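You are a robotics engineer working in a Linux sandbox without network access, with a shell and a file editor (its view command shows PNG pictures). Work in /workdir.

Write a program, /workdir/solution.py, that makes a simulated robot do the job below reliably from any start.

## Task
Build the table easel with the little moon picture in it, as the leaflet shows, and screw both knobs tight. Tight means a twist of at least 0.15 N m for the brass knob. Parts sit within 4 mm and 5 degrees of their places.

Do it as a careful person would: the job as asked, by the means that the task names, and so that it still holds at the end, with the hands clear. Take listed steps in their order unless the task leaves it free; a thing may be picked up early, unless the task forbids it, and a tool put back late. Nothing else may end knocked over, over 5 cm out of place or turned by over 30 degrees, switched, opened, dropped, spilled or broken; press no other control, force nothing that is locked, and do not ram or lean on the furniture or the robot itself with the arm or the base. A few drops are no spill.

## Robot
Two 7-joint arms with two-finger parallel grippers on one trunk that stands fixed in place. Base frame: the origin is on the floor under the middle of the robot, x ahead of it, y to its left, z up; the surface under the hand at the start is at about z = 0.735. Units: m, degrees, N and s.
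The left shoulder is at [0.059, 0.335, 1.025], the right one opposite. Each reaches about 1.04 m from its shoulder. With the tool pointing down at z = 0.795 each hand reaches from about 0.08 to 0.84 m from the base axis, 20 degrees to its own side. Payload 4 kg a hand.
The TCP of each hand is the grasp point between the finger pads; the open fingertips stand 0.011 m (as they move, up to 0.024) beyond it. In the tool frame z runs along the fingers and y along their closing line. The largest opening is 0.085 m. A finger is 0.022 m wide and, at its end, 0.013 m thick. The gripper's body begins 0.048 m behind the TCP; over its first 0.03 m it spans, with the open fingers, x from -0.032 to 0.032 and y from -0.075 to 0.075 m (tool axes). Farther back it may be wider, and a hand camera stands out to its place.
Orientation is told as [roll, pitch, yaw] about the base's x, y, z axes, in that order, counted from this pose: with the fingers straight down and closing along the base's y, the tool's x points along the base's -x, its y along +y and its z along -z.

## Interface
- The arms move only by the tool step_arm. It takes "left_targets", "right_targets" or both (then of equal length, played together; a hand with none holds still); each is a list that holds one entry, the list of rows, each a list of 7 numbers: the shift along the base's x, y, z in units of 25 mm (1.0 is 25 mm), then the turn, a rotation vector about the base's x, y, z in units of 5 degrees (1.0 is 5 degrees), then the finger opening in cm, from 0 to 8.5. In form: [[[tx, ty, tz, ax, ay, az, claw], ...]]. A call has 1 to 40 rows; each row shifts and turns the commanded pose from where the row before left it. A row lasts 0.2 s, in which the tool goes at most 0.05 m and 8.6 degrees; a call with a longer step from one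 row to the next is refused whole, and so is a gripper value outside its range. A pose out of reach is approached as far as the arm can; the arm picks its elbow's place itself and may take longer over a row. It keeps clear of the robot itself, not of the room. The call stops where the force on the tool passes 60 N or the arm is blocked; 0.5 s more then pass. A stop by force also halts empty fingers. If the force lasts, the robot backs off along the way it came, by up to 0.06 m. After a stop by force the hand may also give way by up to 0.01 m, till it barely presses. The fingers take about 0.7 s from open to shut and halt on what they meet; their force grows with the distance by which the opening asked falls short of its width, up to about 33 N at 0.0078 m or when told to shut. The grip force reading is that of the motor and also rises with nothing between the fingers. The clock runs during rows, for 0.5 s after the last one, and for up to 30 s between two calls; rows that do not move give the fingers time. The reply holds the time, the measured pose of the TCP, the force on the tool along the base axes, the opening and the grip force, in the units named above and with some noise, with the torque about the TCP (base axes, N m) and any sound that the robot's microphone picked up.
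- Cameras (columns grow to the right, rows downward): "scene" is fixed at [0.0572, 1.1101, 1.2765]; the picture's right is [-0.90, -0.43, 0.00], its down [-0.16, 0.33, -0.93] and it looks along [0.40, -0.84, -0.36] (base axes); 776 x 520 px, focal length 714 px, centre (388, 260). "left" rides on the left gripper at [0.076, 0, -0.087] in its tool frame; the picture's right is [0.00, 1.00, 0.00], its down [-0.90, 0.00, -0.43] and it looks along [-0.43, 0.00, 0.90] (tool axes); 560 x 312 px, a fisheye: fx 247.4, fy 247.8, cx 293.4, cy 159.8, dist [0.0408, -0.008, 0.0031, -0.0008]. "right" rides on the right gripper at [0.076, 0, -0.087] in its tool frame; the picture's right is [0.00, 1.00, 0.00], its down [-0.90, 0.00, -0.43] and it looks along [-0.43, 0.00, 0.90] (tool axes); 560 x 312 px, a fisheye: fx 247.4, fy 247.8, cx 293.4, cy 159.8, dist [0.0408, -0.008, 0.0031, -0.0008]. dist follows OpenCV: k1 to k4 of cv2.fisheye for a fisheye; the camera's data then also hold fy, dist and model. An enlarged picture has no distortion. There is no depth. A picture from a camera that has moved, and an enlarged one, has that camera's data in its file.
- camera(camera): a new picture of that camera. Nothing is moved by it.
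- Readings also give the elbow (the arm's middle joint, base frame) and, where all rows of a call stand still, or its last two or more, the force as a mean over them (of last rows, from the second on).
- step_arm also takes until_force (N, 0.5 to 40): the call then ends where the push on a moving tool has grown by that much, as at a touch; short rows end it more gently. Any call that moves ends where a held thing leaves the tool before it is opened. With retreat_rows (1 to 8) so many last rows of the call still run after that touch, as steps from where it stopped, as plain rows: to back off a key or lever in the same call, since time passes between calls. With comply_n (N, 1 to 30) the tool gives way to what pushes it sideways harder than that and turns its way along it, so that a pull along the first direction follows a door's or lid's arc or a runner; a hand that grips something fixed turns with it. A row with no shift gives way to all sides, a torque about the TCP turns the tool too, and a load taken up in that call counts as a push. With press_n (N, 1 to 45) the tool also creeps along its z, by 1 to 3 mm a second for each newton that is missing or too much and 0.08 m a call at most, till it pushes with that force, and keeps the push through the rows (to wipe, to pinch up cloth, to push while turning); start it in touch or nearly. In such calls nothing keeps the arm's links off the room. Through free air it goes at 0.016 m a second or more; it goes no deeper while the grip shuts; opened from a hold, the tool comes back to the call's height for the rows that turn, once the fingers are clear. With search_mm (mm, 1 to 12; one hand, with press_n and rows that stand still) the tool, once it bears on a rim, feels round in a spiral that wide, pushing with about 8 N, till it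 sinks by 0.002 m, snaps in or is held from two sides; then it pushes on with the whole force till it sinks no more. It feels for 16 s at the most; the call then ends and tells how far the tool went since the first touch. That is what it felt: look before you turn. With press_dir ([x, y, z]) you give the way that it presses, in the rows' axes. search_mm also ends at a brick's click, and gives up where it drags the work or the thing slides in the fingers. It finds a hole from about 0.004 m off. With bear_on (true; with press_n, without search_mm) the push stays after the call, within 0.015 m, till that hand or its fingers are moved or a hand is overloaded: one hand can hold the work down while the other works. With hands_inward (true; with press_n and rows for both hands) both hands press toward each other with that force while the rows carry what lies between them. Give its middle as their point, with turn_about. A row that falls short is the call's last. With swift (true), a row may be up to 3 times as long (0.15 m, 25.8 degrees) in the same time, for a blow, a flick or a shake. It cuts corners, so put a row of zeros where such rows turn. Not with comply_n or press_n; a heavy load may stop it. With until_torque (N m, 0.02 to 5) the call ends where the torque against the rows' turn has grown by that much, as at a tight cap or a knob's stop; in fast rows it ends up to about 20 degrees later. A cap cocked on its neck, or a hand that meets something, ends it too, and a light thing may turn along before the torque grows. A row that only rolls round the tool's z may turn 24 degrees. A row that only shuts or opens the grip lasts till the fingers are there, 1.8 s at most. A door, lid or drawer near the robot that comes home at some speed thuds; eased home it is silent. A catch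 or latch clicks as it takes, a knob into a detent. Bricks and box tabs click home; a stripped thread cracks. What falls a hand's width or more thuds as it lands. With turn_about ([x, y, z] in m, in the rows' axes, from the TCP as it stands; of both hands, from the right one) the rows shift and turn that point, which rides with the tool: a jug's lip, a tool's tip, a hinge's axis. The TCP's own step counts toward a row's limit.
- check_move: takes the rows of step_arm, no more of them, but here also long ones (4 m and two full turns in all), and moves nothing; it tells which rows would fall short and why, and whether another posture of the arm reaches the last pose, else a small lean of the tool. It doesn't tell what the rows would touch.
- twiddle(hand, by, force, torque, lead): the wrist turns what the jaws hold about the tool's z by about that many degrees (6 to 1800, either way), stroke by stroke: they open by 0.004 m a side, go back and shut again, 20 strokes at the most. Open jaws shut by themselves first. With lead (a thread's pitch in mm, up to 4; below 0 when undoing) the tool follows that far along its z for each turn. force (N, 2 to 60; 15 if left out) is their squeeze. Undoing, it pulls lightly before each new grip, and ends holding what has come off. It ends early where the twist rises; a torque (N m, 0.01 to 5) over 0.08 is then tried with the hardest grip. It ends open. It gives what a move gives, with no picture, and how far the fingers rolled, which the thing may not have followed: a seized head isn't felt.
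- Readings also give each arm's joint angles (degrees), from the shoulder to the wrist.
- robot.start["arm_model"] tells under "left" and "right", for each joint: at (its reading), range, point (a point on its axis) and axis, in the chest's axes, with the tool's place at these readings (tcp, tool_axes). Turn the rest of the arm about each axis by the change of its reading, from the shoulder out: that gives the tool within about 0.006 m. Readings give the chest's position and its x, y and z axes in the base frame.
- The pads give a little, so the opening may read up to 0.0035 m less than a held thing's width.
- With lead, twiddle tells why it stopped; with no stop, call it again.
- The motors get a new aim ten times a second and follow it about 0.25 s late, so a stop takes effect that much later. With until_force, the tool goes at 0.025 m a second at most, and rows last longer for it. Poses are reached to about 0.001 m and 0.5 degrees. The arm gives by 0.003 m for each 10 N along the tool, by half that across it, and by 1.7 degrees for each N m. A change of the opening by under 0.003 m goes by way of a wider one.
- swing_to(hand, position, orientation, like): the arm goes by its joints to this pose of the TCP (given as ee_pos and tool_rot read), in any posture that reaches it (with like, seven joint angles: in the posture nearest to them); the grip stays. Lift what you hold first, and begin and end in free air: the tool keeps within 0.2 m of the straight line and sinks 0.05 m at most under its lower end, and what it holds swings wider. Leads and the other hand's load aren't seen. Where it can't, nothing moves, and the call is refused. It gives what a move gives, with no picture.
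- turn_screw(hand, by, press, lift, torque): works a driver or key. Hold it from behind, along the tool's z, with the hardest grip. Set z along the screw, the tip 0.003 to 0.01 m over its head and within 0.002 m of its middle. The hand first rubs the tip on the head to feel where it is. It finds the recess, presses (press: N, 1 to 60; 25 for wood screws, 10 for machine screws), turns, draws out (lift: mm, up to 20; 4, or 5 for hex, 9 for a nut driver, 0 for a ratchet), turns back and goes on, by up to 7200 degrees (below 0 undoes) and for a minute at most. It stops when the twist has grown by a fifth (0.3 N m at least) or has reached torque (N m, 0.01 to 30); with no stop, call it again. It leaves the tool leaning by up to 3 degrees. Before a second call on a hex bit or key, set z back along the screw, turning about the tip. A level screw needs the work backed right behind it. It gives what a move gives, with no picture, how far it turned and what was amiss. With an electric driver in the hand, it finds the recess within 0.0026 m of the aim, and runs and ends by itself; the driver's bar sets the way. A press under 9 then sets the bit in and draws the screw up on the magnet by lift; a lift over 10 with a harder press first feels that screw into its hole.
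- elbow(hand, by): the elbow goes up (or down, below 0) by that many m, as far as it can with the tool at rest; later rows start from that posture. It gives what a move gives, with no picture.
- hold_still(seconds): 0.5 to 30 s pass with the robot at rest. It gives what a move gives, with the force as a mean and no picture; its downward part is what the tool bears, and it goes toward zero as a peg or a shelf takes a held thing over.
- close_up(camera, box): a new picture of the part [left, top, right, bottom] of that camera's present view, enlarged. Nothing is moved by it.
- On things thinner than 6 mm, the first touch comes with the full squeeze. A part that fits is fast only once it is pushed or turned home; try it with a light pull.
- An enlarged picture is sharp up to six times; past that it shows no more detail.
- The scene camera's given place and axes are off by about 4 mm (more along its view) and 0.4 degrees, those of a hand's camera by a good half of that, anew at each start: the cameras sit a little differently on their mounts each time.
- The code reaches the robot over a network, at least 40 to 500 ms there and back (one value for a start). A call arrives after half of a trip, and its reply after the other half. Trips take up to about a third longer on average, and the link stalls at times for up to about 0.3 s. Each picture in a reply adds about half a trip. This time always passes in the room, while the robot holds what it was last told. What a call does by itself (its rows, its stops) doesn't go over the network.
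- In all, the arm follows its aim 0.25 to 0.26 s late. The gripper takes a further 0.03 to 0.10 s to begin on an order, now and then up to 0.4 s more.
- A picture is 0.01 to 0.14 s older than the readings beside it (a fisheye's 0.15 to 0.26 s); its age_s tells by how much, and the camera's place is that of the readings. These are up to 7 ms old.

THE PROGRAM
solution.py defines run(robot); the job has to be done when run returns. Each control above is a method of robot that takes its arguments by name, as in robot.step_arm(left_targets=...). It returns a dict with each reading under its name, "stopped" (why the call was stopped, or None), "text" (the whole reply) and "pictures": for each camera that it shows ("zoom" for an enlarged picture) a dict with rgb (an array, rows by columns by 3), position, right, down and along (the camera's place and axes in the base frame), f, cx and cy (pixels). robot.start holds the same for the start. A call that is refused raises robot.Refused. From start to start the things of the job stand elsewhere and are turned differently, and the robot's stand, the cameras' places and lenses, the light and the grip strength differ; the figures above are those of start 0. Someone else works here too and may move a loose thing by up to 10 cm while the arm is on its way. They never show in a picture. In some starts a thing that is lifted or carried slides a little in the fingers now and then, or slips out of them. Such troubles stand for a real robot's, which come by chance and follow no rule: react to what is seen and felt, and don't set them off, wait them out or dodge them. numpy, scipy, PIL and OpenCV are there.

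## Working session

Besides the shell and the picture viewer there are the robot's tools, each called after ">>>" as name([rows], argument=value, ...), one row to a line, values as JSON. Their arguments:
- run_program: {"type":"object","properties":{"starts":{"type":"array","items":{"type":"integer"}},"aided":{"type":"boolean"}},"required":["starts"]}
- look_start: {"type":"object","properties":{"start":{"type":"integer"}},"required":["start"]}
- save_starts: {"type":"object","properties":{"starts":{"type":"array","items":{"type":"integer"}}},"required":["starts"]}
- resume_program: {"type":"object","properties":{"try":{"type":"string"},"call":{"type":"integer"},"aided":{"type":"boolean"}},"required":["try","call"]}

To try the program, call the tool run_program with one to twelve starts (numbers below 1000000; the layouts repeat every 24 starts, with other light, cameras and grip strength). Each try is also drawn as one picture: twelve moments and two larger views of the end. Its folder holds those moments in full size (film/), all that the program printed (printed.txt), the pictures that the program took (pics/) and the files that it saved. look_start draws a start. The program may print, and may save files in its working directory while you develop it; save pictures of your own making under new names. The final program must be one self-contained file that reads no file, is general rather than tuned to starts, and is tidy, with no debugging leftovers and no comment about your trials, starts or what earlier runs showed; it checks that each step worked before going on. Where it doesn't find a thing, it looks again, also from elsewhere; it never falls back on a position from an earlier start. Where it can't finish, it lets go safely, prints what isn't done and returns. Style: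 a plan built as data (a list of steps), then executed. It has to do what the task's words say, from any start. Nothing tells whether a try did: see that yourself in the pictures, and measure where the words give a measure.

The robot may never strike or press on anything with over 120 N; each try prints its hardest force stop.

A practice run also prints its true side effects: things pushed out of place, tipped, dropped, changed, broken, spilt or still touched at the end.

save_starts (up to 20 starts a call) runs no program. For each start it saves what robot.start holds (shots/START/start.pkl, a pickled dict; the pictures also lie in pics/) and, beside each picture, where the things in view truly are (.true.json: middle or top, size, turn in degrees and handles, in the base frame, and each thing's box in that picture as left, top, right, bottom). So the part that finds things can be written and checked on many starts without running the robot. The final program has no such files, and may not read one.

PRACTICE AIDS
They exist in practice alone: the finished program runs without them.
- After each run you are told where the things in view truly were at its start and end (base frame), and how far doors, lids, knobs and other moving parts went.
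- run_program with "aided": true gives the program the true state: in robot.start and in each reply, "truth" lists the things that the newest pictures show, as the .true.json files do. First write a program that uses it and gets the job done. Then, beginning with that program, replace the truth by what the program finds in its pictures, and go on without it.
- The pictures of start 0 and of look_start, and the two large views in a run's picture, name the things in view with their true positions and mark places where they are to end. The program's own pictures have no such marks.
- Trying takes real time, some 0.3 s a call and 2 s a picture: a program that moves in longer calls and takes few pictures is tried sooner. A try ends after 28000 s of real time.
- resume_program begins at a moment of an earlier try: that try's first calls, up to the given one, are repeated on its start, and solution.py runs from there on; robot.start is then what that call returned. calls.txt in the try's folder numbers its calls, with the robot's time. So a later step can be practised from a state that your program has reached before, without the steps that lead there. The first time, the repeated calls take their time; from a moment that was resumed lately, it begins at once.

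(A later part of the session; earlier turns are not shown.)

View /tmp/m.png

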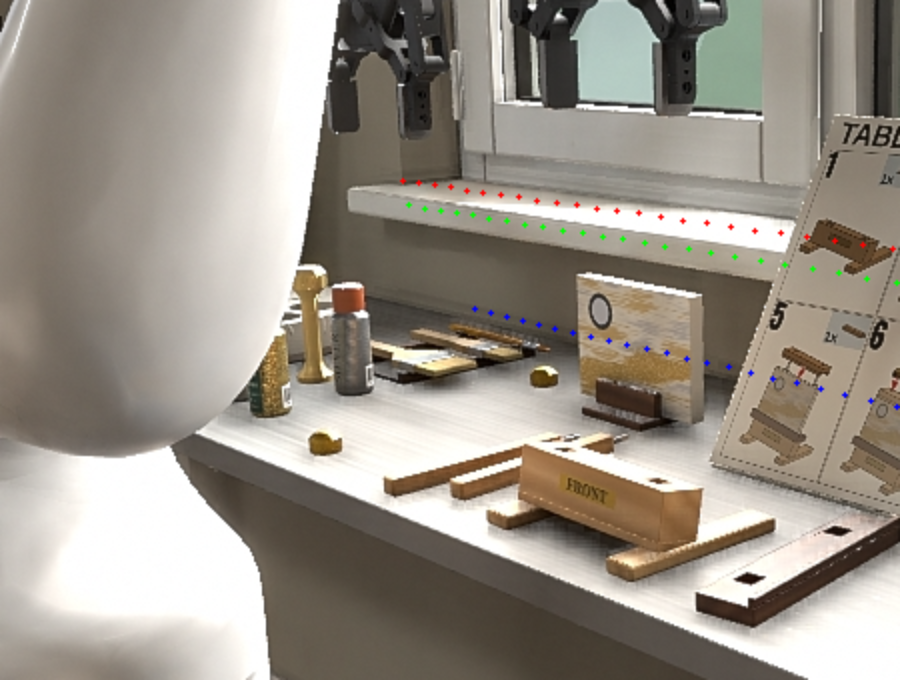

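```bash
cd /workdir; python3 - <<'E'
import pickle,numpy as np,cv2
def line(z,u):
    R=np.array([z['right'],z['down'],z['along']]).T; d=R@[(u[0]+.5-z['cx'])/z['f'],(u[1]+.5-z['cy'])/z['f'],1]; c=np.array(z['position'])
    n=np.array([d[2],-d[0]]); n/=np.linalg.norm(n); return n,n@c[[0,2]]
log,truth=pickle.load(open('runs/008_start7/log.pkl','rb'))
s7=pickle.load(open('shots/7/start.pkl','rb'))['pictures']['scene']
s0=pickle.load(open('shots/0/start.pkl','rb'))['pictures']['scene']
for nm,obs in(('top',[(s7,(175,173)),(s7,(390,206)),(log[0],(20,280)),(log[7],(280,22))]),('bot',[(s7,(175,185)),(s7,(385,220)),(log[0],(36,280)),(log[7],(280,83))])):
    A,b=zip(*[line(*o) for o in obs]); x=np.linalg.lstsq(np.array(A),np.array(b),rcond=None)[0]; print(nm,x,np.array(A)@x-b)
a=cv2.resize(np.ascontiguousarray(s0['rgb'][140:360,:300,::-1]),None,fx=3,fy=3)
b=cv2.resize(np.ascontiguousarray(log[0]['rgb'][120:560,:200,::-1]),None,fx=1.5,fy=1.5)
cv2.imwrite('/tmp/m.png',np.hstack([a,b]))
E
```

```text
top [0.82623228 0.87703147] [-0.00140108 -0.00297522 -0.00304644  0.00693841]
bot [0.8335365  0.84731174] [-0.00238946 -0.00129388 -0.00327633  0.00649045]
```

View /tmp/m.png

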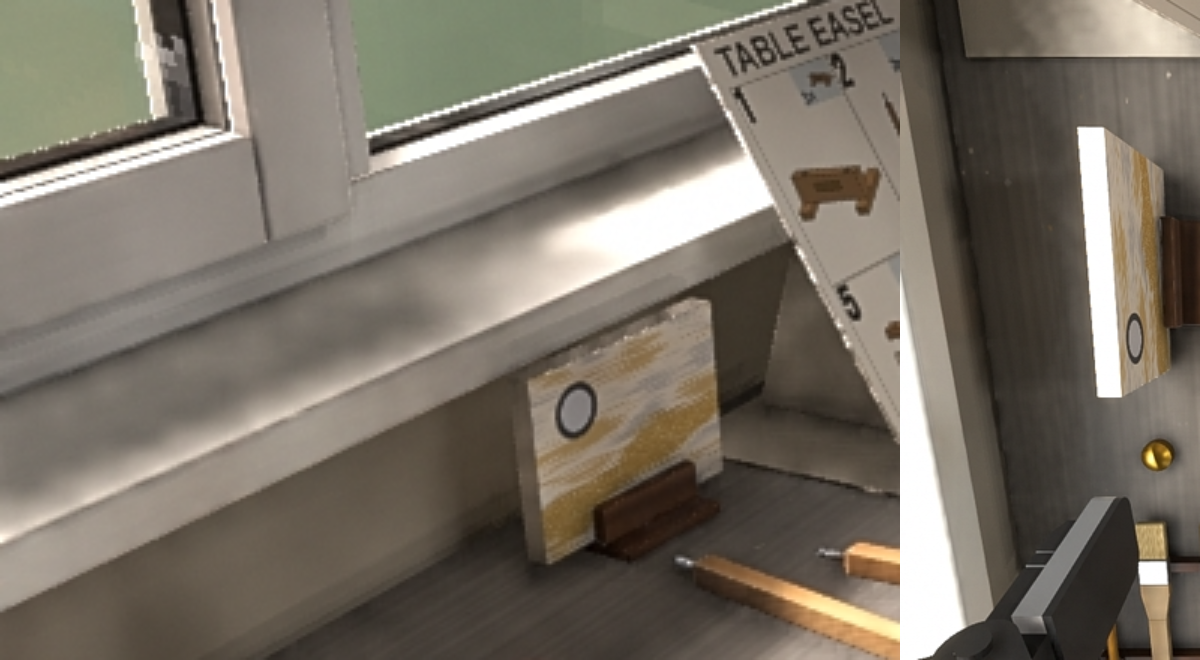

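```bash
cd /workdir; cat > dev/ds.py <<'E'
import pickle,glob,numpy as np,cv2,sys,json
STARTS=[1,2,3,4,5,6,7,8,11,12,13,15,17,19]
def load(s):
    f=glob.glob(f'/workdir/runs/00[89]_start{s}/log.pkl')[0]
    return pickle.load(open(f,'rb'))
E
python3 - <<'E'
import sys; sys.path.insert(0,'dev')
from ds import *
st={}
for s in STARTS:
    log,truth=load(s)
    for z in log[:4]:
        R=np.array([z['right'],z['down'],z['along']]).T; im=z['rgb'].astype(float)
        gray=np.median(im[100:400,140:420].reshape(-1,3),0); 
        st.setdefault('gray',[]).append(cv2.cvtColor(np.float32(gray/255)[None,None],cv2.COLOR_RGB2HSV)[0,0])
        for t in truth:
            P=np.array(t['centre']); P[2]=t['foot_top_z'][1]-(0.007 if 'knob' in t['name'] else 0)
            q=(P-z['position'])@R; u=z['f']*q[:2]/q[2]+[z['cx'],z['cy']]
            if u.min()<10 or u[0]>550 or u[1]>440: continue
            k=5 if 'knob' in t['name'] else 2
            c=np.median(im[int(u[1])-k:int(u[1])+k+1,int(u[0])-k:int(u[0])+k+1].reshape(-1,3),0)
            st.setdefault(t['name'],[]).append(cv2.cvtColor(np.float32(c/gray*0.5)[None,None],cv2.COLOR_RGB2HSV)[0,0])
for k,v in st.items():
    v=np.array(v); print(k[:22].ljust(22),len(v),*[np.round(np.percentile(v[:,i],[0,10,50,90,100]),2 if i else 0) for i in range(3)])
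ims=[load(s)[0][2]['rgb'][...,::-1] for s in (1,2,5,6,12,19)]
cv2.imwrite('/tmp/m.png',np.vstack([np.hstack(ims[:3]),np.hstack(ims[3:])]))
E
```

```text
Traceback (most recent call last):
  File "<stdin>", line 11, in <module>
KeyError: 'foot_top_z'
```

View /tmp/m.png

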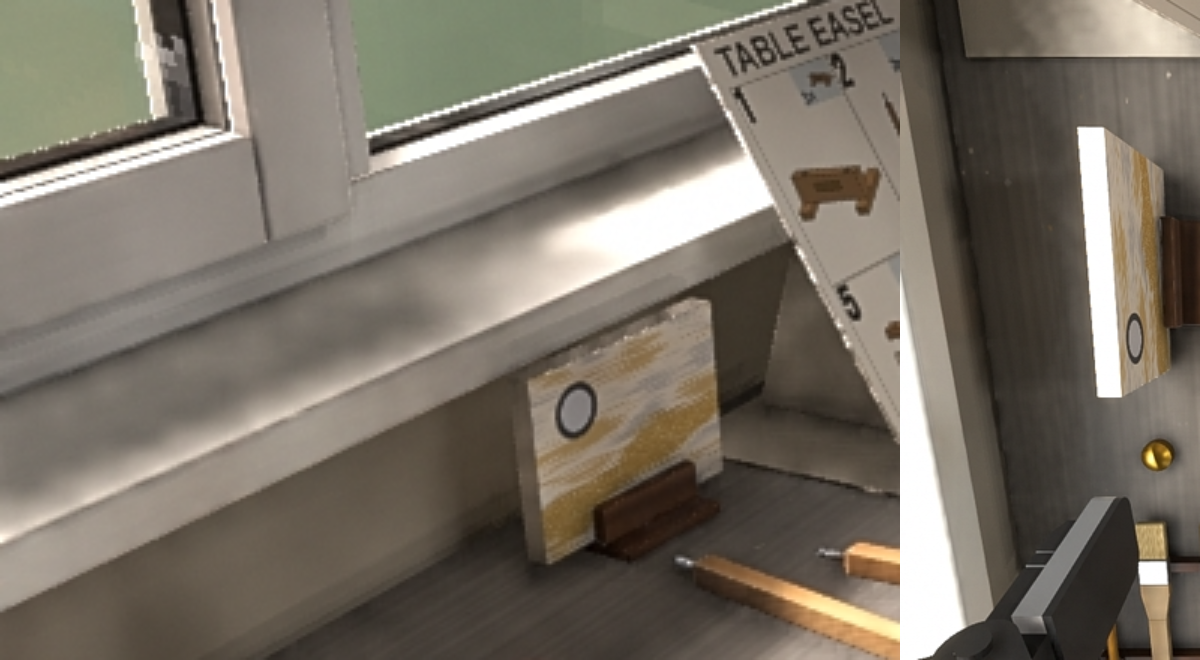

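```bash
cd /workdir; python3 - <<'E'
import sys; sys.path.insert(0,'dev')
from ds import *
st={}
for s in STARTS:
    log,truth=load(s)
    for z in log[:4]:
        R=np.array([z['right'],z['down'],z['along']]).T; im=z['rgb'].astype(float)
        gray=np.median(im[100:400,140:420].reshape(-1,3),0); 
        st.setdefault('gray',[]).append(cv2.cvtColor(np.float32(gray/255)[None,None],cv2.COLOR_RGB2HSV)[0,0])
        for t in truth:
            if 'foot_top_z' not in t:
                if s==1 and z is log[0]: print(t)
                continue
            P=np.array(t['centre']); P[2]=t['foot_top_z'][1]-(0.007 if 'knob' in t['name'] else 0)
            q=(P-z['position'])@R; u=z['f']*q[:2]/q[2]+[z['cx'],z['cy']]
            if u.min()<10 or u[0]>550 or u[1]>440: continue
            k=5 if 'knob' in t['name'] else 2
            c=np.median(im[int(u[1])-k:int(u[1])+k+1,int(u[0])-k:int(u[0])+k+1].reshape(-1,3),0)
            st.setdefault(t['name'],[]).append(cv2.cvtColor(np.float32(c/gray*0.5)[None,None],cv2.COLOR_RGB2HSV)[0,0])
np.set_printoptions(suppress=True,linewidth=200)
for k,v in st.items():
    v=np.array(v); print(k[:22].ljust(22),len(v),*[np.round(np.percentile(v[:,i],[0,10,50,90,100]),2 if i else 0) for i in range(3)])
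ims=[load(s)[0][2]['rgb'][...,::-1] for s in (1,2,5,6,12,19)]
cv2.imwrite('/tmp/m.png',np.vstack([np.hstack(ims[:3]),np.hstack(ims[3:])]))
E
```

```text
gray                   56 [  0.  20.  30.  37. 345.] [0.03 0.05 0.14 0.22 0.28] [0.31 0.42 0.51 0.62 0.74]
easel base             36 [  1.  29.  65. 199. 251.] [0.03 0.04 0.14 0.34 0.39] [0.25 0.38 0.83 1.04 1.33]
easel mast             58 [33. 34. 40. 71. 96.] [0.12 0.18 0.31 0.39 0.41] [0.7  0.75 0.9  1.15 1.28]
little moon picture    26 [ 44. 180. 213. 220. 225.] [0.01 0.03 0.1  0.19 0.22] [0.75 0.81 1.08 1.3  1.5 ]
brass knob             55 [38. 41. 43. 46. 53.] [0.46 0.62 0.78 0.83 0.86] [0.22 0.32 0.44 0.59 0.74]
picture holder         27 [ 24.  34.  40.  45. 205.] [0.01 0.07 0.24 0.5  0.55] [0.34 0.35 0.45 0.7  1.3 ]
easel ledge            28 [16. 18. 22. 24. 26.] [0.2  0.3  0.43 0.47 0.49] [0.33 0.4  0.43 0.53 0.64]
easel top bar          27 [32. 34. 36. 43. 48.] [0.28 0.32 0.37 0.44 0.48] [0.59 0.71 0.84 0.97 1.02]
leaflet                4 [  0.  62. 209. 265. 288.] [0.   0.   0.07 0.19 0.22] [0.5  0.51 0.54 0.67 0.72]
sealed silver metallic 14 [16. 20. 21. 23. 24.] [0.41 0.54 0.64 0.7  0.71] [0.67 0.74 0.99 1.17 1.21]
sealed gold glitter bo 10 [156. 160. 165. 170. 171.] [0.11 0.12 0.47 0.5  0.51] [0.34 0.41 0.56 0.77 0.79]
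wide chip brush        14 [ 36.  37.  39.  56. 104.] [0.07 0.16 0.23 0.26 0.28] [0.67 0.72 0.9  1.02 1.04]
narrow chip brush      14 [34. 35. 37. 38. 40.] [0.2  0.23 0.28 0.34 0.36] [0.35 0.41 0.54 0.72 0.73]
brush rest             10 [ 16.  17.  35. 252. 332.] [0.02 0.03 0.06 0.26 0.26] [0.12 0.14 0.22 0.37 0.41]
fine detail brush      2 [37. 37. 38. 40. 40.] [0.76 0.77 0.78 0.8  0.8 ] [0.45 0.46 0.48 0.5  0.5 ]
sealed base coat jar   11 [17. 18. 19. 21. 21.] [0.34 0.37 0.39 0.42 0.47] [0.59 0.66 0.93 1.   1.02]
```

View /tmp/m.png

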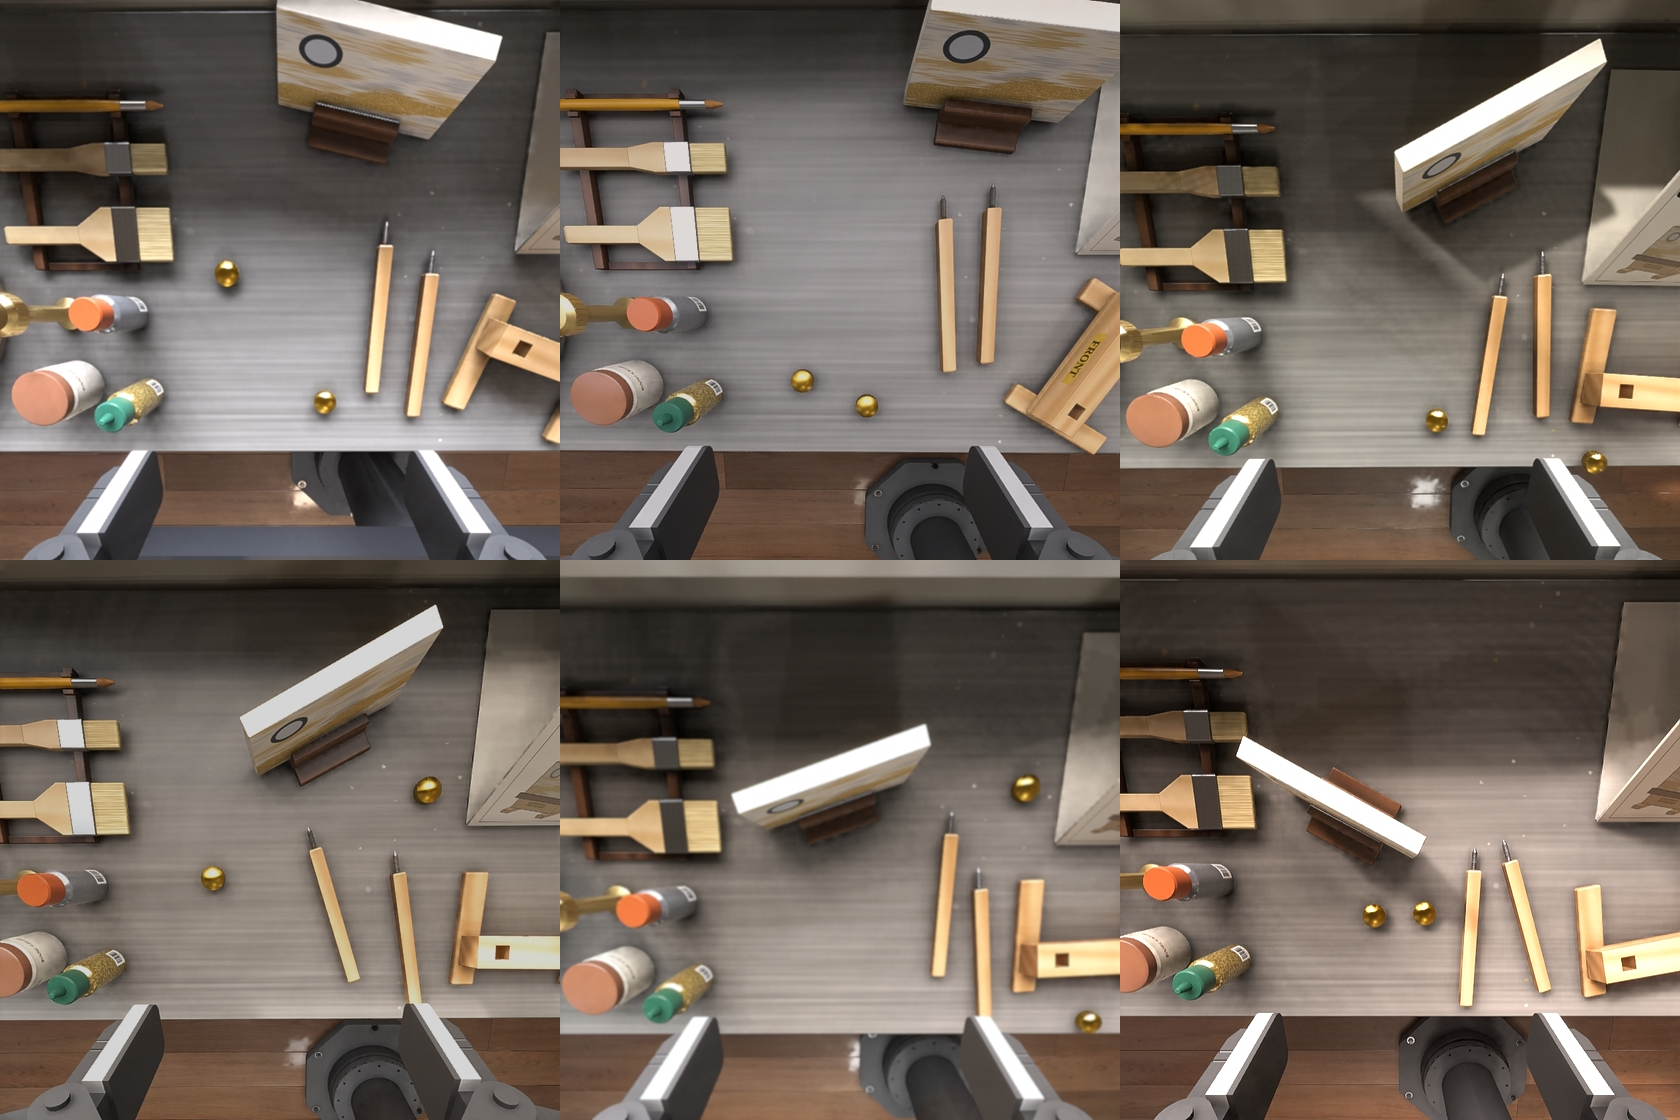

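```bash
cd /workdir; cat > src/20_shapes.py <<'E'
# ---------------------------------------------------------------- the parts and their edges

def edge(a, b, one, other, rounding=0.0, count=None):
    """Samples along an edge: point, tangent, the normals of both faces, and (rounding, 0, 0)."""
    count = count or max(2, round(np.sqrt(np.linalg.norm(b - a) / MM)))
    return np.array([[a + (b - a) * (k + 1) / (count + 1), unit(b - a), one, other, rounding * X]
                     for k in range(count)])


def box_edges(boxes, rounding=0.0):
    """The outer edges of a set of boxes."""
    found = []
    for pose, half in zip(boxes.poses, boxes.halves):
        for k, s, t in itertools.product(range(3), (-1, 1), (-1, 1)):
            along, one, other = np.roll(pose[:3, :3].T, -k, axis=0)
            length, out, up = np.roll(half, -k)
            middle = pose[:3, 3] + s * out * one + t * up * other
            found.append(edge(middle - length * along, middle + length * along, s * one, t * other, rounding * MM))
    found = np.concatenate(found)
    aside = 0.3 * MM * (found[:, 2] - found[:, 3])
    return found[~(boxes.contain(found[:, 0] + aside) | boxes.contain(found[:, 0] - aside))]


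def figure(pose, corners, count=None):
    """The rim of a hole or a painted figure in the xy plane of a pose; corners in mm."""
    points, normal = apply(pose, np.c_[corners, np.zeros(len(corners))] * MM), pose[:3, 2]
    return np.concatenate([edge(a, b, normal, normal, count=count) for a, b in zip(points, np.roll(points, 1, 0))])


def square(pose, side):
    return figure(pose, np.array([(-1, -1), (1, -1), (1, 1), (-1, 1)]) * side / 2)


def circle(pose, radius, count=16):
    angles = np.arange(count) * 2 * np.pi / count
    return figure(pose, np.c_[np.cos(angles), np.sin(angles)] * radius / np.cos(np.pi / count), 1)


def turned(rings, count=48):
    """Samples on a smooth round surface; a ring is (radius, height, tilt of its normal)."""
    found = []
    for (radius, height, tilt), angle in itertools.product(rings, np.arange(count) * 2 * np.pi / count):
        outward = np.array([np.cos(angle), np.sin(angle), 0])
        normal = outward * np.cos(np.radians(tilt)) + Z * np.sin(np.radians(tilt))
        found.append([(radius * outward + height * Z) * MM, 0 * X, normal, normal, 0 * X])
    return np.array(found)


def pale_wood(hue, saturation, brightness):
    return ((hue > 20) & (hue < 80) & (saturation > 0.13)) | (brightness > 1.3)


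def dark_wood(hue, saturation, brightness):
    return (hue < 32) & (saturation > 0.13)


def brass(hue, saturation, brightness):
    return (hue > 32) & (hue < 60) & (saturation > 0.5)


class Shape:
    """A rigid thing: its boxes, its edges, its colour and the ways it can rest on the table."""

    def __init__(self, boxes, edges, colour=None, rests=(np.eye(4),)):
        self.boxes, self.edges, self.colour, self.rests = boxes, np.concatenate(edges), colour, rests
        self.inner = boxes.grown(-0.9 * MM)
        self.core = (self.inner.corners()[0] + self.inner.poses[0, :3, 3]) / 2
        self.middle = self.core.mean(0)

    def outline(self, eye):
        """Points and tangents of the edges that show from an eye, in the thing's own frame."""
        points, tangents, one, other, rounding = self.edges.transpose(1, 0, 2)
        sight = unit(eye - points)
        facing = np.array([(one * sight).sum(1), (other * sight).sum(1)])
        smooth = ~tangents.any(1)
        shown = np.where(smooth, np.abs(facing[0] - 0.02) < 0.07, facing.max(0) > GRAZING)
        tangents = np.where(smooth[:, None], unit(np.cross(one, sight)), tangents)
        rim = unit(np.cross(tangents, sight))
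        rim *= np.sign((rim * (one + other)).sum(1, keepdims=True))
        bulge = np.where(facing.min(0)[:, None] < GRAZING, rim, unit(one + other))
        points = points + rounding[:, :1] * (bulge - one - other)
        shown[shown] = ~self.inner.hide(points[shown], eye)
        return points[shown], tangents[shown]


GRAZING = 0.12
SEAT = shift(z=0.0492) @ spin(X, -10)
MAST_X = (-0.05, 0.05)
MAST_LENGTH = 0.155
SOCKET_DEPTH = 0.032
PLATE = 0.012


def base_shape():
    block = Boxes.spans((-75, 75, -17, 17, -40, 0)).at(SEAT)
    feet = Boxes.spans((-79, -53, -49, 81, 0, 11.5), (53, 79, -49, 81, 0, 11.5))
    sockets = [square(SEAT @ shift(x), 14.6) for x in MAST_X]
    return Shape(block + feet, [box_edges(block), box_edges(feet, 1.8), *sockets], pale_wood)


def mast_shape():
    wood, stud = Boxes.spans((-7, 7, -7, 7, 0, 155)), Boxes.spans((-2.5, 2.5, -2.5, 2.5, 155, 180))
    thread = turned([(3, height, 0) for height in range(158, 174, 3)], 24)
    return Shape(wood + stud, [box_edges(wood, 1.0), thread], pale_wood, [shift(z=0.007) @ spin(Y, 90)])


def ledge_shape():
    boxes = Boxes.spans((-85, 85, -29, 14, 0, 12), (-85, 85, -29, -24, 12, 18))
    holes = [square(shift(x, 0, PLATE), 15.2) for x in MAST_X]
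    return Shape(boxes, [box_edges(boxes), *holes], dark_wood)


def bar_shape():
    boxes = Boxes.spans((-70, 70, -29, 14, 6, 18), (-70, 70, -29, -24, 0, 6), (-70, 70, 9, 14, 0, 6))
    holes = [circle(shift(x, 0, 0.018), 4) for x in MAST_X]
    return Shape(boxes, [box_edges(boxes), *holes], pale_wood)


def picture_shape():
    boxes = Boxes.spans((-75, 75, -7.5, 7.5, 0, 110))
    moon = [circle(shift(-0.042, -0.0075, 0.0812) @ spin(X, 90), radius) for radius in (11.9, 16.4)]
    return Shape(boxes, [box_edges(boxes), *moon], rests=[shift(z=0.008)])


def holder_shape():
    boxes = Boxes.spans((-40, 40, -35, 35, 0, 8), (-40, 40, -18, -9, 8, 30), (-40, 40, 9, 18, 8, 30))
    return Shape(boxes, [box_edges(boxes)])


def knob_shape():
    side = [(12.8, height, 0) for height in (2, 5, 8, 11)]
    dome = [(12.8 * np.cos(a), 12 + 6 * np.sin(a), np.degrees(np.arctan2(12.8 * np.sin(a), 6 * np.cos(a))))
            for a in np.radians((2, 5, 9, 14, 20, 28, 38, 50, 65))]
    foot = circle(np.eye(4), 12.8, 24)
    foot[:, 2], foot[:, 3] = unit(foot[:, 0]), -Z
    return Shape(Boxes.spans((-9, 9, -9, 9, 0, 15)), [turned(side + dome), foot], brass)


def leaflet_shape():
    face = spin(X, -29.5) @ spin(X, 90)
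    boxes = Boxes.spans((-210, 210, 0, 302, -5, 0)).at(face) + Boxes.spans((-210, 210, 150, 193, 0, 262))
    panels = [figure(face, [(x, y), (x + 101, y), (x + 101, y + 132), (x, y + 132)], 4)
              for x in (-202, -101, 0, 101) for y in (9, 141)]
    return Shape(boxes, [figure(face, [(-210, 0), (210, 0), (210, 302), (-210, 302)], 20), *panels])


def table_shape():
    return Shape(Boxes.spans((0, 440, -900, 1200, -40, 0)), [edge(-0.4 * Y, 0.5 * Y, Z, -X, count=90)])


BASE, MAST, LEDGE, BAR = base_shape(), mast_shape(), ledge_shape(), bar_shape()
PICTURE, HOLDER, KNOB = picture_shape(), holder_shape(), knob_shape()
LEAFLET, TABLE = leaflet_shape(), table_shape()


E
cat > src/25_vision.py <<'E'
# ---------------------------------------------------------------- vision

ON_TABLE = (20, 20, 0.05, 0.02, 0.02, 15)
MOUNT_SPREAD = np.r_[1.5 * MM, 1.5 * MM, 2.5 * MM, np.radians((0.25, 0.25, 0.25))]


def twist_pose(twist):
    return frame(twist[:3], rodrigues(twist[3:]))


class View:
    """An enlarged picture. `mount` is its camera's error (shift, turn), shared by all its pictures."""

    def __init__(self, picture, mount, blockers):
        axes = np.array([picture['right'], picture['down'], picture['along']]).T
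        self.given = frame(picture['position'], Rotation.from_matrix(axes).as_matrix())
        self.mount, self.blockers = mount, blockers
        self.focal, self.centre = picture['f'], np.array([picture['cx'], picture['cy']]) - 0.5
        self.image = cv2.GaussianBlur(picture['rgb'].astype(np.float32), (0, 0), 0.7)
        pixels = self.image[::8, ::8].reshape(-1, 3)
        colourfulness = np.ptp(pixels, axis=1) / (pixels.max(1) + 1)
        dull = (colourfulness <= np.percentile(colourfulness, 60)) & (pixels.max(1) < 245)
        self.grey = np.median(pixels[dull], axis=0) if dull.any() else np.full(3, 200.0)

    @property
    def pose(self):
        return self.given @ twist_pose(self.mount)

    def project(self, points):
        local = apply(inverse(self.pose), points)
        return self.focal * local[..., :2] / np.maximum(local[..., 2:], 1e-4) + self.centre

    def shows(self, points, blockers):
        pixels = self.project(points)
        shown = ((pixels > 5) & (pixels < np.array(self.image.shape[1::-1]) - 6)).all(1)
        shown[shown] = ~(self.blockers + blockers).hide(points[shown], self.pose[:3, 3])
        return shown

    def sample(self, pixels):
        """The colours at a two-dimensional array of pixel places."""
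        return cv2.remap(self.image, pixels.astype(np.float32), None, cv2.INTER_LINEAR,
                         borderMode=cv2.BORDER_REPLICATE)

    def tint(self, pixels):
        """Hue, saturation and brightness, relative to the grey of the picture."""
        return cv2.split(cv2.cvtColor((self.sample(pixels) / self.grey).astype(np.float32), cv2.COLOR_RGB2HSV))

    def edges_near(self, pixels, along, window):
        """How far across its direction each edge really is, and how plainly it shows (0 to 1)."""
        steps = np.arange(-window - 2, window + 2.1, 0.5)
        across = pixels[:, None] + (along[:, ::-1] * (-1, 1))[:, None] * steps[:, None]
        profile = sum(self.sample(across + k * along[:, None]) for k in (-1.5, 0, 1.5)) / 3
        slope = np.linalg.norm(profile[:, 2:] - profile[:, :-2], axis=2) / (profile[:, 1:-1].mean(2) + 60)
        before, here, after = slope[:, :-2], slope[:, 1:-1], slope[:, 2:]
        merit = np.sqrt(here) * np.exp(-(steps[2:-2] / window) ** 2) * ((here >= before) & (here > after))
        best = np.arange(len(pixels)), merit.argmax(1)
        finer = (before - after)[best] / ((before + after - 2 * here)[best] - 1e-9) / 4
        return steps[2:-2][best[1]] + finer.clip(-1, 1), ((here[best] - 0.025) / 0.075).clip(0, 1) * (merit[best] > 0)


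def match(shape, pose, view, blockers, window):
    """The edges of a thing in one view: points, directions in the picture, misses and weights."""
    points, tangents = shape.outline(apply(inverse(pose), view.pose[:3, 3]))
    points, tangents = apply(pose, points), tangents @ pose[:3, :3].T
    shown = view.shows(points, blockers)
    points, pixels = points[shown], view.project(points[shown])
    along = unit(view.project(points + 1e-4 * tangents[shown]) - pixels)
    misses, weights = view.edges_near(pixels, along, window) if len(points) else (np.zeros(0),) * 2
    return points, along, misses, weights


def fit(shape, pose, views, blockers, spread=ON_TABLE, pivot=None, windows=(10, 7, 5, 3, 2), calibrate=False):
    """Move a pose till the thing's edges lie on those in the views.

    spread (mm and degrees, in the pivot's axes) tells how far it may be off. With calibrate, the
    cameras' mounts are fitted too.
    """
    pivot = frame(apply(pose, shape.middle)) if pivot is None else pivot
    local, twist = inverse(pivot) @ pose, np.zeros(6)
    mounts = list({id(view.mount): view.mount for view in views}.values()) if calibrate else []
    spread = np.r_[np.multiply(spread[:3], MM), np.radians(spread[3:]), np.tile(MOUNT_SPREAD, len(mounts))]
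    for window in windows:
        rows, misses, weights = [], [], []
        for view in views:
            points, along, miss, weight = match(shape, pose, view, blockers, window)
            camera = view.pose
            seen = apply(inverse(camera), points)
            across = along[:, ::-1] * (-1, 1)
            rate = view.focal / seen[:, 2:] * np.c_[across, -(across * seen[:, :2]).sum(1) / seen[:, 2]]
            push = rate @ camera[:3, :3].T @ pivot[:3, :3]
            rows.append(np.hstack([push, np.cross(apply(inverse(pivot), points), push)]
                                  + [-np.c_[rate, np.cross(seen, rate)] * (view.mount is m) for m in mounts]))
            misses.append(miss)
            weights.append(weight)
        rows, misses, weights = (np.concatenate(a) for a in (rows, misses, weights))
        step, state = np.zeros(len(spread)), np.concatenate([twist, *mounts])
        for scale in (1.0, 0.5, 0.3, 0.2):
            trust = weights / (1 + ((misses - rows @ step) / max(window * scale, 0.5)) ** 2)
            step = np.linalg.solve((rows.T * trust) @ rows + np.diag(spread ** -2.0),
                                   (rows.T * trust) @ misses - state / spread ** 2)
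        for k, part in enumerate([twist, *mounts]):
            part += step[6 * k:6 * k + 6]
        pose = pivot @ twist_pose(twist) @ local
    return pose


def support(shape, pose, views, blockers, tolerance=1.2):
    """From 0 to 1, how well the views bear out that the thing is at this pose."""
    hits, count, coloured = 0.0, 0, []
    for view in views:
        _, _, misses, weights = match(shape, pose, view, blockers, 2 * tolerance)
        hits, count = hits + (weights * np.exp(-(misses / tolerance) ** 2 / 2)).sum(), count + len(misses)
        core = apply(pose, shape.core)
        core = core[view.shows(core, blockers)]
        if shape.colour and len(core):
            coloured.extend(shape.colour(*view.tint(view.project(core)[None]))[0])
    whole = len(shape.outline(apply(inverse(pose), views[0].pose[:3, 3]))[0])
    colour = min(1.0, 2 * np.mean(coloured or [0.5]))
    return colour * hits / max(count, 0.5 * whole, 1)


def table_grid(area, cell, height):
    x, y = np.meshgrid(np.arange(*area[0], cell), np.arange(*area[1], cell))
    return np.dstack([x, y, np.full_like(x, height)])


def shown_on_grid(view, grid, blockers, every=4):
    coarse = grid[::every, ::every]
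    shown = view.shows(coarse.reshape(-1, 3), blockers).reshape(coarse.shape[:2])
    return cv2.resize(shown.astype(np.float32), grid.shape[1::-1])


def peaks(score, count, apart):
    score = score.copy()
    for _ in range(count):
        _, best, _, (column, row) = cv2.minMaxLoc(score)
        if best > 0.15:
            yield row, column
        cv2.circle(score, (column, row), apart, 0, -1)


def guess_by_outline(shape, rest, views, blockers, area, count, cell=0.0025):
    """Poses at which the rim of the thing's top lies on edges in the views."""
    points = apply(rest, shape.edges[:, 0])
    tangents, one, other = (shape.edges[:, k] @ rest[:3, :3].T for k in (1, 2, 3))
    level = tangents.any(1) & (np.abs(tangents[:, 2]) < 0.3) & (np.maximum(one[:, 2], other[:, 2]) > 0.7)
    rim = level & (points[:, 2] > points[level, 2].max() - 0.007)
    middle = (points[rim].max(0) + points[rim].min(0)) / 2
    grid = table_grid(area, cell, TABLE_Z + middle[2])
    maps, seen = np.zeros((8, *grid.shape[:2]), np.float32), 0
    for view in views:
        flat, shown = np.log(view.sample(view.project(grid)) + 60), shown_on_grid(view, grid, blockers)
        gx, gy = cv2.Sobel(flat, -1, 1, 0), cv2.Sobel(flat, -1, 0, 1)
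        slopes = [np.linalg.norm(gx * np.sin(a) - gy * np.cos(a), axis=2) for a in np.arange(8) * np.pi / 8]
        for k in range(8):
            plain = ((slopes[k] - slopes[k - 4] - 0.15) / 0.6).clip(0, 1).astype(np.float32)
            maps[k] += shown * cv2.GaussianBlur(cv2.dilate(plain, None), (0, 0), 0.8)
        seen = seen + shown
    pad, (rows, columns) = int(0.1 / cell), grid.shape[:2]
    maps = np.pad(maps / np.maximum(seen, 1), ((0, 0), (pad, pad), (pad, pad)))
    yaws, scores = np.arange(0, 360, 5), []
    for yaw in yaws:
        offsets = np.round(apply(spin(Z, yaw), points[rim] - middle) / cell).astype(int) + pad
        ways = np.round((heading(tangents[rim].T) + yaw) / 22.5).astype(int) % 8
        scores.append(sum(maps[k, j:j + rows, i:i + columns] for (i, j, _), k in zip(offsets, ways)) / rim.sum())
    best = yaws[np.argmax(scores, axis=0)]
    return [on_table(*grid[at][:2], best[at] + flip) @ shift(*-middle[:2]) @ rest
            for at in peaks(np.max(scores, axis=0), count, int(0.015 / cell)) for flip in (0, 180)]


def guess_by_colour(shape, rest, views, blockers, area, count, cell=0.0025):
    """Poses at which a small round thing lies on a spot of its colour."""
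    middle = apply(rest, shape.middle)
    grid = table_grid(area, cell, TABLE_Z + middle[2])
    shown = [shown_on_grid(view, grid, blockers) for view in views]
    spots = sum(s * shape.colour(*view.tint(view.project(grid))) for s, view in zip(shown, views))
    spots = spots / np.maximum(sum(shown), 1)
    score = cv2.GaussianBlur(spots, (0, 0), 0.006 / cell) - cv2.GaussianBlur(spots, (0, 0), 0.02 / cell)
    return [on_table(*grid[at][:2], 0) @ shift(*-middle[:2]) @ rest for at in peaks(score, count, int(0.02 / cell))]


def best_fit(shape, guesses, views, blockers, tolerance=1.2, **options):
    """Of several guesses, the one that fits best without lying inside something else, and its support."""
    poses = [fit(shape, guess, views, blockers, **options) for guess in guesses]
    rated = [(support(shape, pose, views, blockers, tolerance), k) for k, pose in enumerate(poses)
             if shape.boxes.at(pose).gap(blockers) > -4 * MM]
    score, k = max(rated, default=(0.0, None))
    return None if k is None else poses[k], score


E
python3 - <<'E'
s=open('/workdir/src/10_geometry.py').read()
if 'def contain' not in s:
    s=s.replace('''    def hide(self, points, eye):''','''    def contain(self, points):
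        local = (points[None] - self.poses[:, None, :3, 3]) @ self.poses[:, :3, :3]
        return (np.abs(local) < self.halves[:, None]).all(2).any(0)

    def hide(self, points, eye):''')
open('/workdir/src/10_geometry.py','w').write(s.rstrip('\n')+'\n\n\n')
E
cat > dev/lib.py <<'E'
import glob,sys,time,pickle
sys.path.insert(0,'/workdir/dev')
exec(compile(''.join(open(f).read() for f in sorted(glob.glob('/workdir/src/*.py'))),'/tmp/all.py','exec'))
open('/tmp/all.py','w').write(''.join(open(f).read() for f in sorted(glob.glob('/workdir/src/*.py'))))
np.set_printoptions(suppress=True,linewidth=200,precision=3)
def overlay(view,items,sc=1.0,blockers=Boxes()):
    im=np.ascontiguousarray((255*(view.image/255.)**.75).astype(np.uint8)[...,::-1]); im=cv2.resize(im,None,fx=sc,fy=sc)
    for shape,pose in items:
        if pose is None: continue
        p,al,m,w=match(shape,pose,view,blockers,2.4)
        for u,mm,ww in zip((view.project(p)+.5)*sc-.5,m,w):
            cv2.circle(im,(int(u[0]*16),int(u[1]*16)),18,(255,0,0) if ww>.5 and abs(mm)<1.2 else (0,0,255),-1,cv2.LINE_AA,4)
    return im
def sheet(ims,cols,out='/tmp/m.png'):
    ims=list(ims)
    while len(ims)%cols: ims.append(ims[0]*0)
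    cv2.imwrite(out,np.vstack([np.hstack(ims[i:i+cols]) for i in range(0,len(ims),cols)]))
E
cat > dev/v1.py <<'E'
from lib import *
from ds import *
def views_of(log):
    mounts={'left':np.zeros(6),'right':np.zeros(6)}; out=[]
    for z in log:
        b=Boxes.join([(HAND_BODY+finger_boxes(w)+(CAMERA_BODY if n!=z['hand'] else Boxes())).at(p) for n,(p,j,w) in z['poses'].items()])
        out.append(View(z,mounts[z['hand']],b))
    return out,mounts
NM={'easel base':(BASE,(0,.016,0)),'little moon picture':(PICTURE,(0,0,0)),'easel ledge':(LEDGE,(0,-.0075,0)),'easel top bar':(BAR,(0,-.0075,0)),'easel mast':(MAST,(0,0,.09)),'brass knob':(KNOB,(0,0,0))}
if __name__=='__main__':
  for s in [int(a) for a in sys.argv[1:]] or STARTS:
    log,truth=load(s); V,mounts=views_of(log); S=V[:4]; t0=time.time(); none=Boxes()
    table,sc=best_fit(TABLE,[on_table(x,0,0) for x in np.arange(.25,.66,.015)],V[:2],none,3,spread=(20,.01,.01,.01,.01,1.5),pivot=None)
    xe=table[0,3]; o='%d xe %.3f/%.1f %.2f'%(s,xe,heading(table[:3,0]),sc); items=[(TABLE,table)]
    leaf,sc=best_fit(LEAFLET,[on_table(xe+.22,y,-90) for y in np.arange(-.35,.05,.02)],S,none,3,spread=(20,20,.05,.02,.02,3))
    T=[t for t in truth if t['name']=='leaflet'][0]['centre']
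    o+=' leaf %.2f (%d %d)'%(sc,(leaf[0,3]+.095-T[0])*1e3,(leaf[1,3]-T[1])*1e3); items.append((LEAFLET,leaf))
    blk=LEAFLET.boxes.at(leaf); area=((xe-.01,xe+.44),(-.55,.55))
    for nm in ['easel base','little moon picture','easel ledge','easel top bar','easel mast','easel mast','brass knob','brass knob',None,None,None]:
        if nm is None:
            sh=[BAR,MAST,KNOB][len(items)-10]
        else: sh,off=NM[nm]
        g=(guess_by_colour if sh is KNOB else guess_by_outline)(sh,sh.rests[0],S,blk,area,4)
        pose,sc=best_fit(sh,g,S,blk,3 if sh is BASE else 1.2)
        if nm is None: o+=' x%.2f'%sc; items.append((sh,None)); continue
        if sh is BASE:
            vs=[v for v,z in zip(V,log) if z['tag']!='pic']
            pose=fit(BASE,pose,vs,blk,windows=(12,10,7,5,3,2,2),calibrate=True)
            o+=' cal %.2f'%support(BASE,pose,vs,blk)
        if pose is None: o+=' | %s none'%nm; items.append((sh,None)); continue
        c=apply(pose,off); t=min([t for t in truth if t['name']==nm],key=lambda t:np.linalg.norm(c[:2]-t['centre'][:2]))
        yaw=heading(pose[:3,2])-90 if sh is MAST else heading(pose[:3,0])
        o+=' | %s %.2f (%.0f %.0f%s)'%(nm.split()[-1][:3],sc,*((c-t['centre'])[:2]*1e3),'' if sh is KNOB else ' %.0f'%wrap(yaw-t['yaw']))
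        blk=blk+sh.boxes.at(pose); items.append((sh,pose))
    print(o,'%.0fs'%(time.time()-t0),flush=True)
  sheet([overlay(v,items) for v in S+[V[4],V[7]]],3)
E
cd dev; python3 v1.py 7
```

```text
7 xe 0.454/-0.5 0.87 leaf 0.71 (-3 1) cal 0.72 | bas 0.84 (-0 -0 -0) | pic 0.91 (0 -1 0) | led 0.80 (-1 -0 -0) | bar 0.72 (-1 -0 0) | mas 0.91 (2 -1 -0) | mas 0.85 (1 -1 -0) | kno 0.94 (-0 -1) | kno 0.90 (-0 -0) x0.33 x0.32 x0.31 14s
```

View /tmp/m.png

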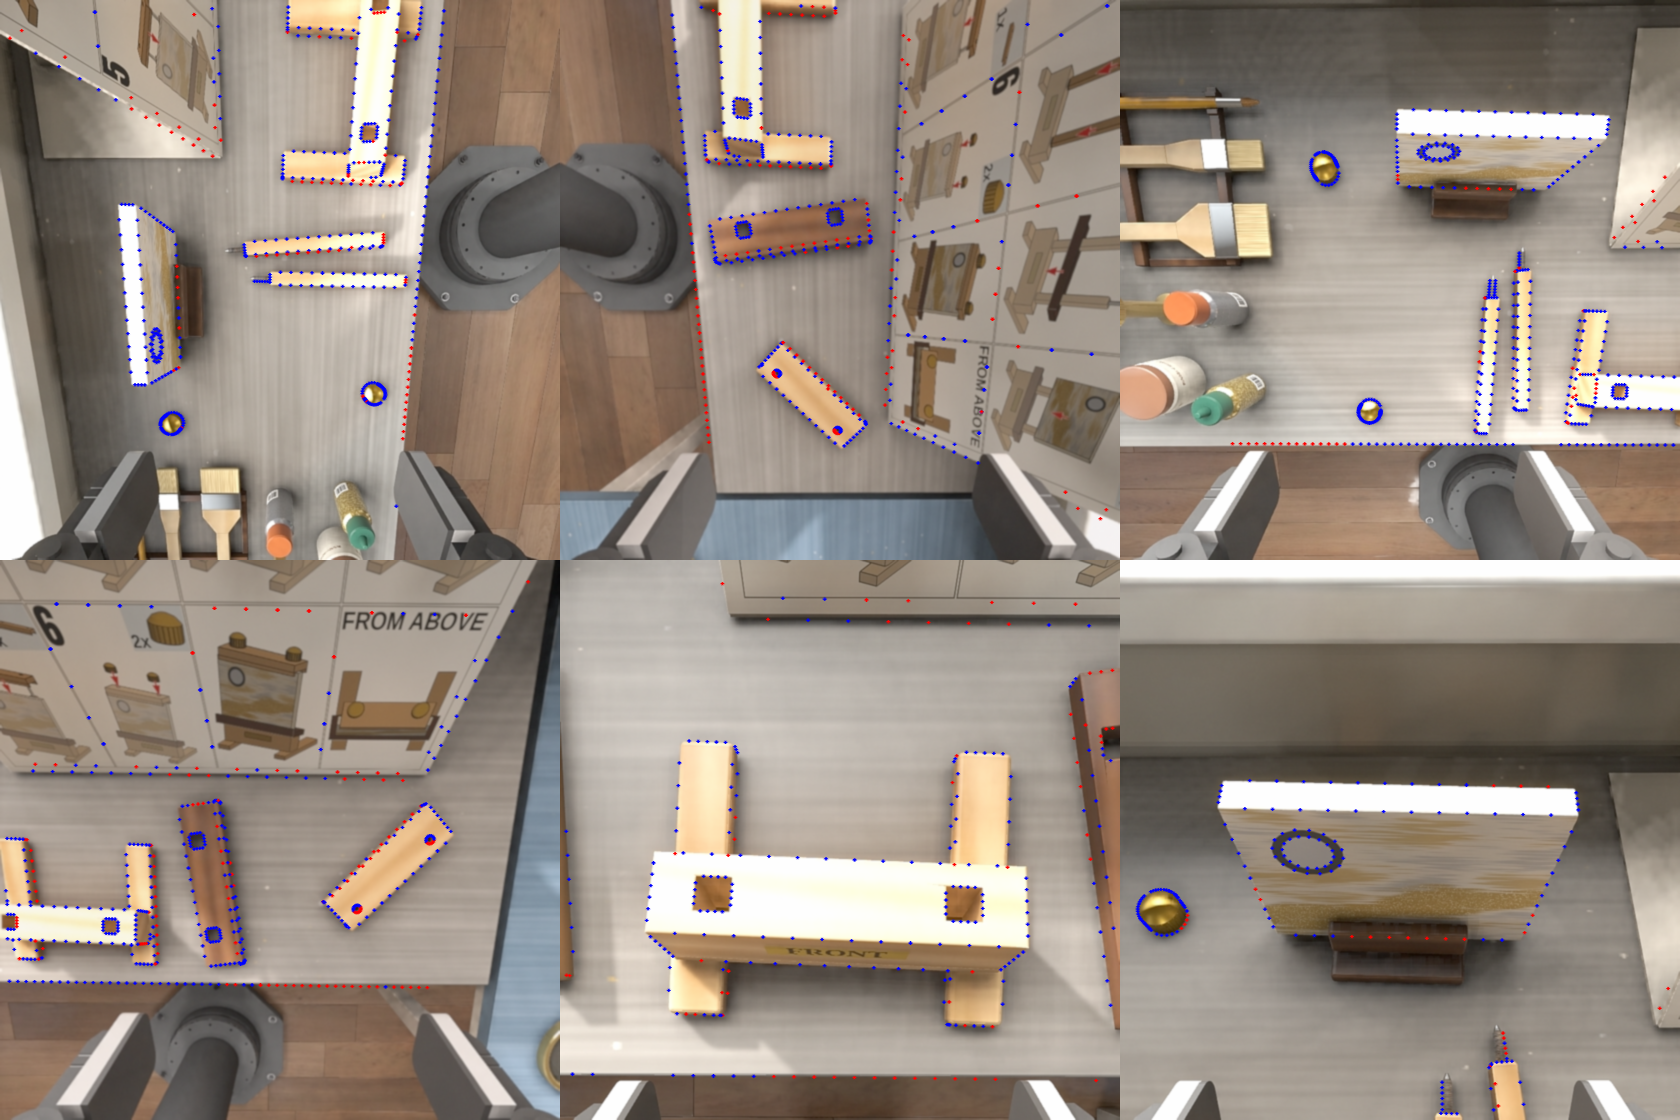

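```bash
cd /workdir/dev; export OMP_NUM_THREADS=1 OPENBLAS_NUM_THREADS=1; (python3 v1.py 1 2 3 4 5 6 8 > /tmp/a.txt 2>&1 &  python3 v1.py 11 12 13 15 17 19 > /tmp/b.txt 2>&1; wait); cat /tmp/a.txt /tmp/b.txt
```

```text
1 xe 0.307/0.5 0.94 leaf 0.73 (0 2) cal 0.79 | bas 0.80 (0 -0 -0) | pic 0.91 (-1 1 -179) | led 0.78 (0 -0 0) | bar 0.81 (-0 0 -0) | mas 0.83 (2 1 -0) | mas 0.78 (1 1 1) | kno 0.85 (-1 1) | kno 0.82 (-2 1) x0.21 x0.30 x0.61 13s
2 xe 0.556/0.1 0.99 leaf 0.75 (-2 0) cal 0.76 | bas 0.85 (-0 -0 0) | pic 0.31 (-145 -413 6) | led 0.86 (0 0 -0) | bar 0.79 (-1 -0 -0) | mas 0.92 (2 0 -0) | mas 0.89 (1 0 0) | kno 0.92 (-0 -1) | kno 0.87 (-1 -1) x0.35 x0.43 x0.48 14s
3 xe 0.408/-0.7 0.82 leaf 0.76 (0 2) cal 0.77 | bas 0.85 (1 -1 0) | pic 0.89 (1 -1 -0) | led 0.77 (1 0 0) | bar 0.73 (0 -1 -0) | mas 0.87 (3 -0 -0) | mas 0.80 (2 -1 -0) | kno 0.92 (1 -1) | kno 0.87 (1 -0) x0.30 x0.17 x0.49 14s
4 xe 0.455/0.3 0.96 leaf 0.81 (-1 0) cal 0.77 | bas 0.83 (-0 0 0) | pic 0.86 (0 0 -0) | led 0.91 (-0 -0 0) | bar 0.79 (-0 -1 0) | mas 0.86 (2 -0 -0) | mas 0.71 (2 -0 -1) | kno 0.88 (-0 -0) | kno 0.88 (-0 0) x0.18 x0.00 x0.26 10s
5 xe 0.503/-0.1 0.94 leaf 0.75 (0 1) cal 0.80 | bas 0.76 (-0 -1 -0) | pic 0.91 (-0 -0 1) | led 0.77 (0 -0 0) | bar 0.72 (0 -1 -0) | mas 0.90 (3 -1 -0) | mas 0.81 (2 -1 0) | kno 0.90 (0 -1) | kno 0.80 (0 -1) x0.00 x0.00 x0.00 10s
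6 xe 0.556/-0.1 0.95 leaf 0.82 (-2 1) cal 0.77 | bas 0.85 (-0 -0 0) | pic 0.78 (1 -1 0) | led 0.92 (0 0 0) | bar 0.83 (0 0 0) | mas 0.95 (2 1 0) | mas 0.88 (-22 -5 180) | kno 0.92 (0 -1) | kno 0.81 (0 1) x0.31 x0.00 x0.24 11s
8 xe 0.404/-0.3 0.97 leaf 0.84 (-4 0) cal 0.81 | bas 0.85 (-0 -0 0) | pic 0.89 (-0 1 0) | led 0.92 (-0 -1 0) | bar 0.81 (-0 -1 -0) | mas 0.95 (-23 6 180) | mas 0.92 (2 0 0) | kno 0.94 (-1 1) | kno 0.92 (0 -1) x0.00 x0.06 x0.22 12s
11 xe 0.455/-0.1 0.99 leaf 0.87 (-2 0) cal 0.76 | bas 0.88 (1 -0 0) | pic 0.90 (-0 -1 1) | led 0.82 (-0 -0 0) | bar 0.77 (-0 -1 -0) | mas 0.84 (2 -1 0) | mas 0.80 (2 -1 -1) | kno 0.87 (0 -0) | kno 0.82 (0 -1) x0.37 x0.00 x0.31 14s
12 xe 0.456/-0.2 0.94 leaf 0.81 (-1 0) cal 0.77 | bas 0.86 (0 0 -0) | pic 0.85 (1 -1 0) | led 0.91 (1 -0 -0) | bar 0.87 (1 0 -0) | mas 0.79 (4 -1 0) | mas 0.77 (3 -0 -1) | kno 0.78 (0 -0) | kno 0.73 (1 -1) x0.35 x0.00 x0.24 12s
13 xe 0.456/0.2 0.97 leaf 0.83 (-1 0) cal 0.77 | bas 0.87 (0 -0 -0) | pic 0.91 (0 -1 0) | led 0.86 (0 -1 -0) | bar 0.80 (0 -1 0) | mas 0.84 (2 -1 0) | mas 0.78 (2 -1 0) | kno 0.88 (-0 -1) | kno 0.50 (-7 -4) x0.35 x0.38 x0.21 13s
15 xe 0.453/0.0 0.99 leaf 0.74 (-2 0) cal 0.76 | bas 0.75 (0 1 0) | pic 0.86 (0 1 0) | led 0.89 (-0 1 0) | bar 0.74 (1 1 0) | mas 0.91 (2 1 0) | mas 0.86 (2 1 1) | kno 0.85 (-1 1) | kno 0.74 (0 2) x0.00 x0.00 x0.40 11s
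17 xe 0.355/0.2 0.95 leaf 0.69 (-3 1) cal 0.78 | bas 0.86 (0 0 1) | pic 0.88 (-0 0 -0) | led 0.77 (-0 -0 0) | bar 0.67 (0 -1 1) | mas 0.86 (1 -0 0) | mas 0.81 (2 0 1) | kno 0.97 (-0 0) | kno 0.82 (-2 0) x0.35 x0.13 x0.42 10s
19 xe 0.506/0.4 0.96 leaf 0.83 (-1 -1) cal 0.80 | bas 0.85 (-0 -0 -0) | pic 0.89 (0 0 -0) | led 0.83 (0 0 0) | bar 0.71 (0 1 -1) | mas 0.90 (2 1 0) | mas 0.79 (2 -1 0) | kno 0.93 (0 -1) | kno 0.92 (0 0) x0.00 x0.00 x0.27 11s
```

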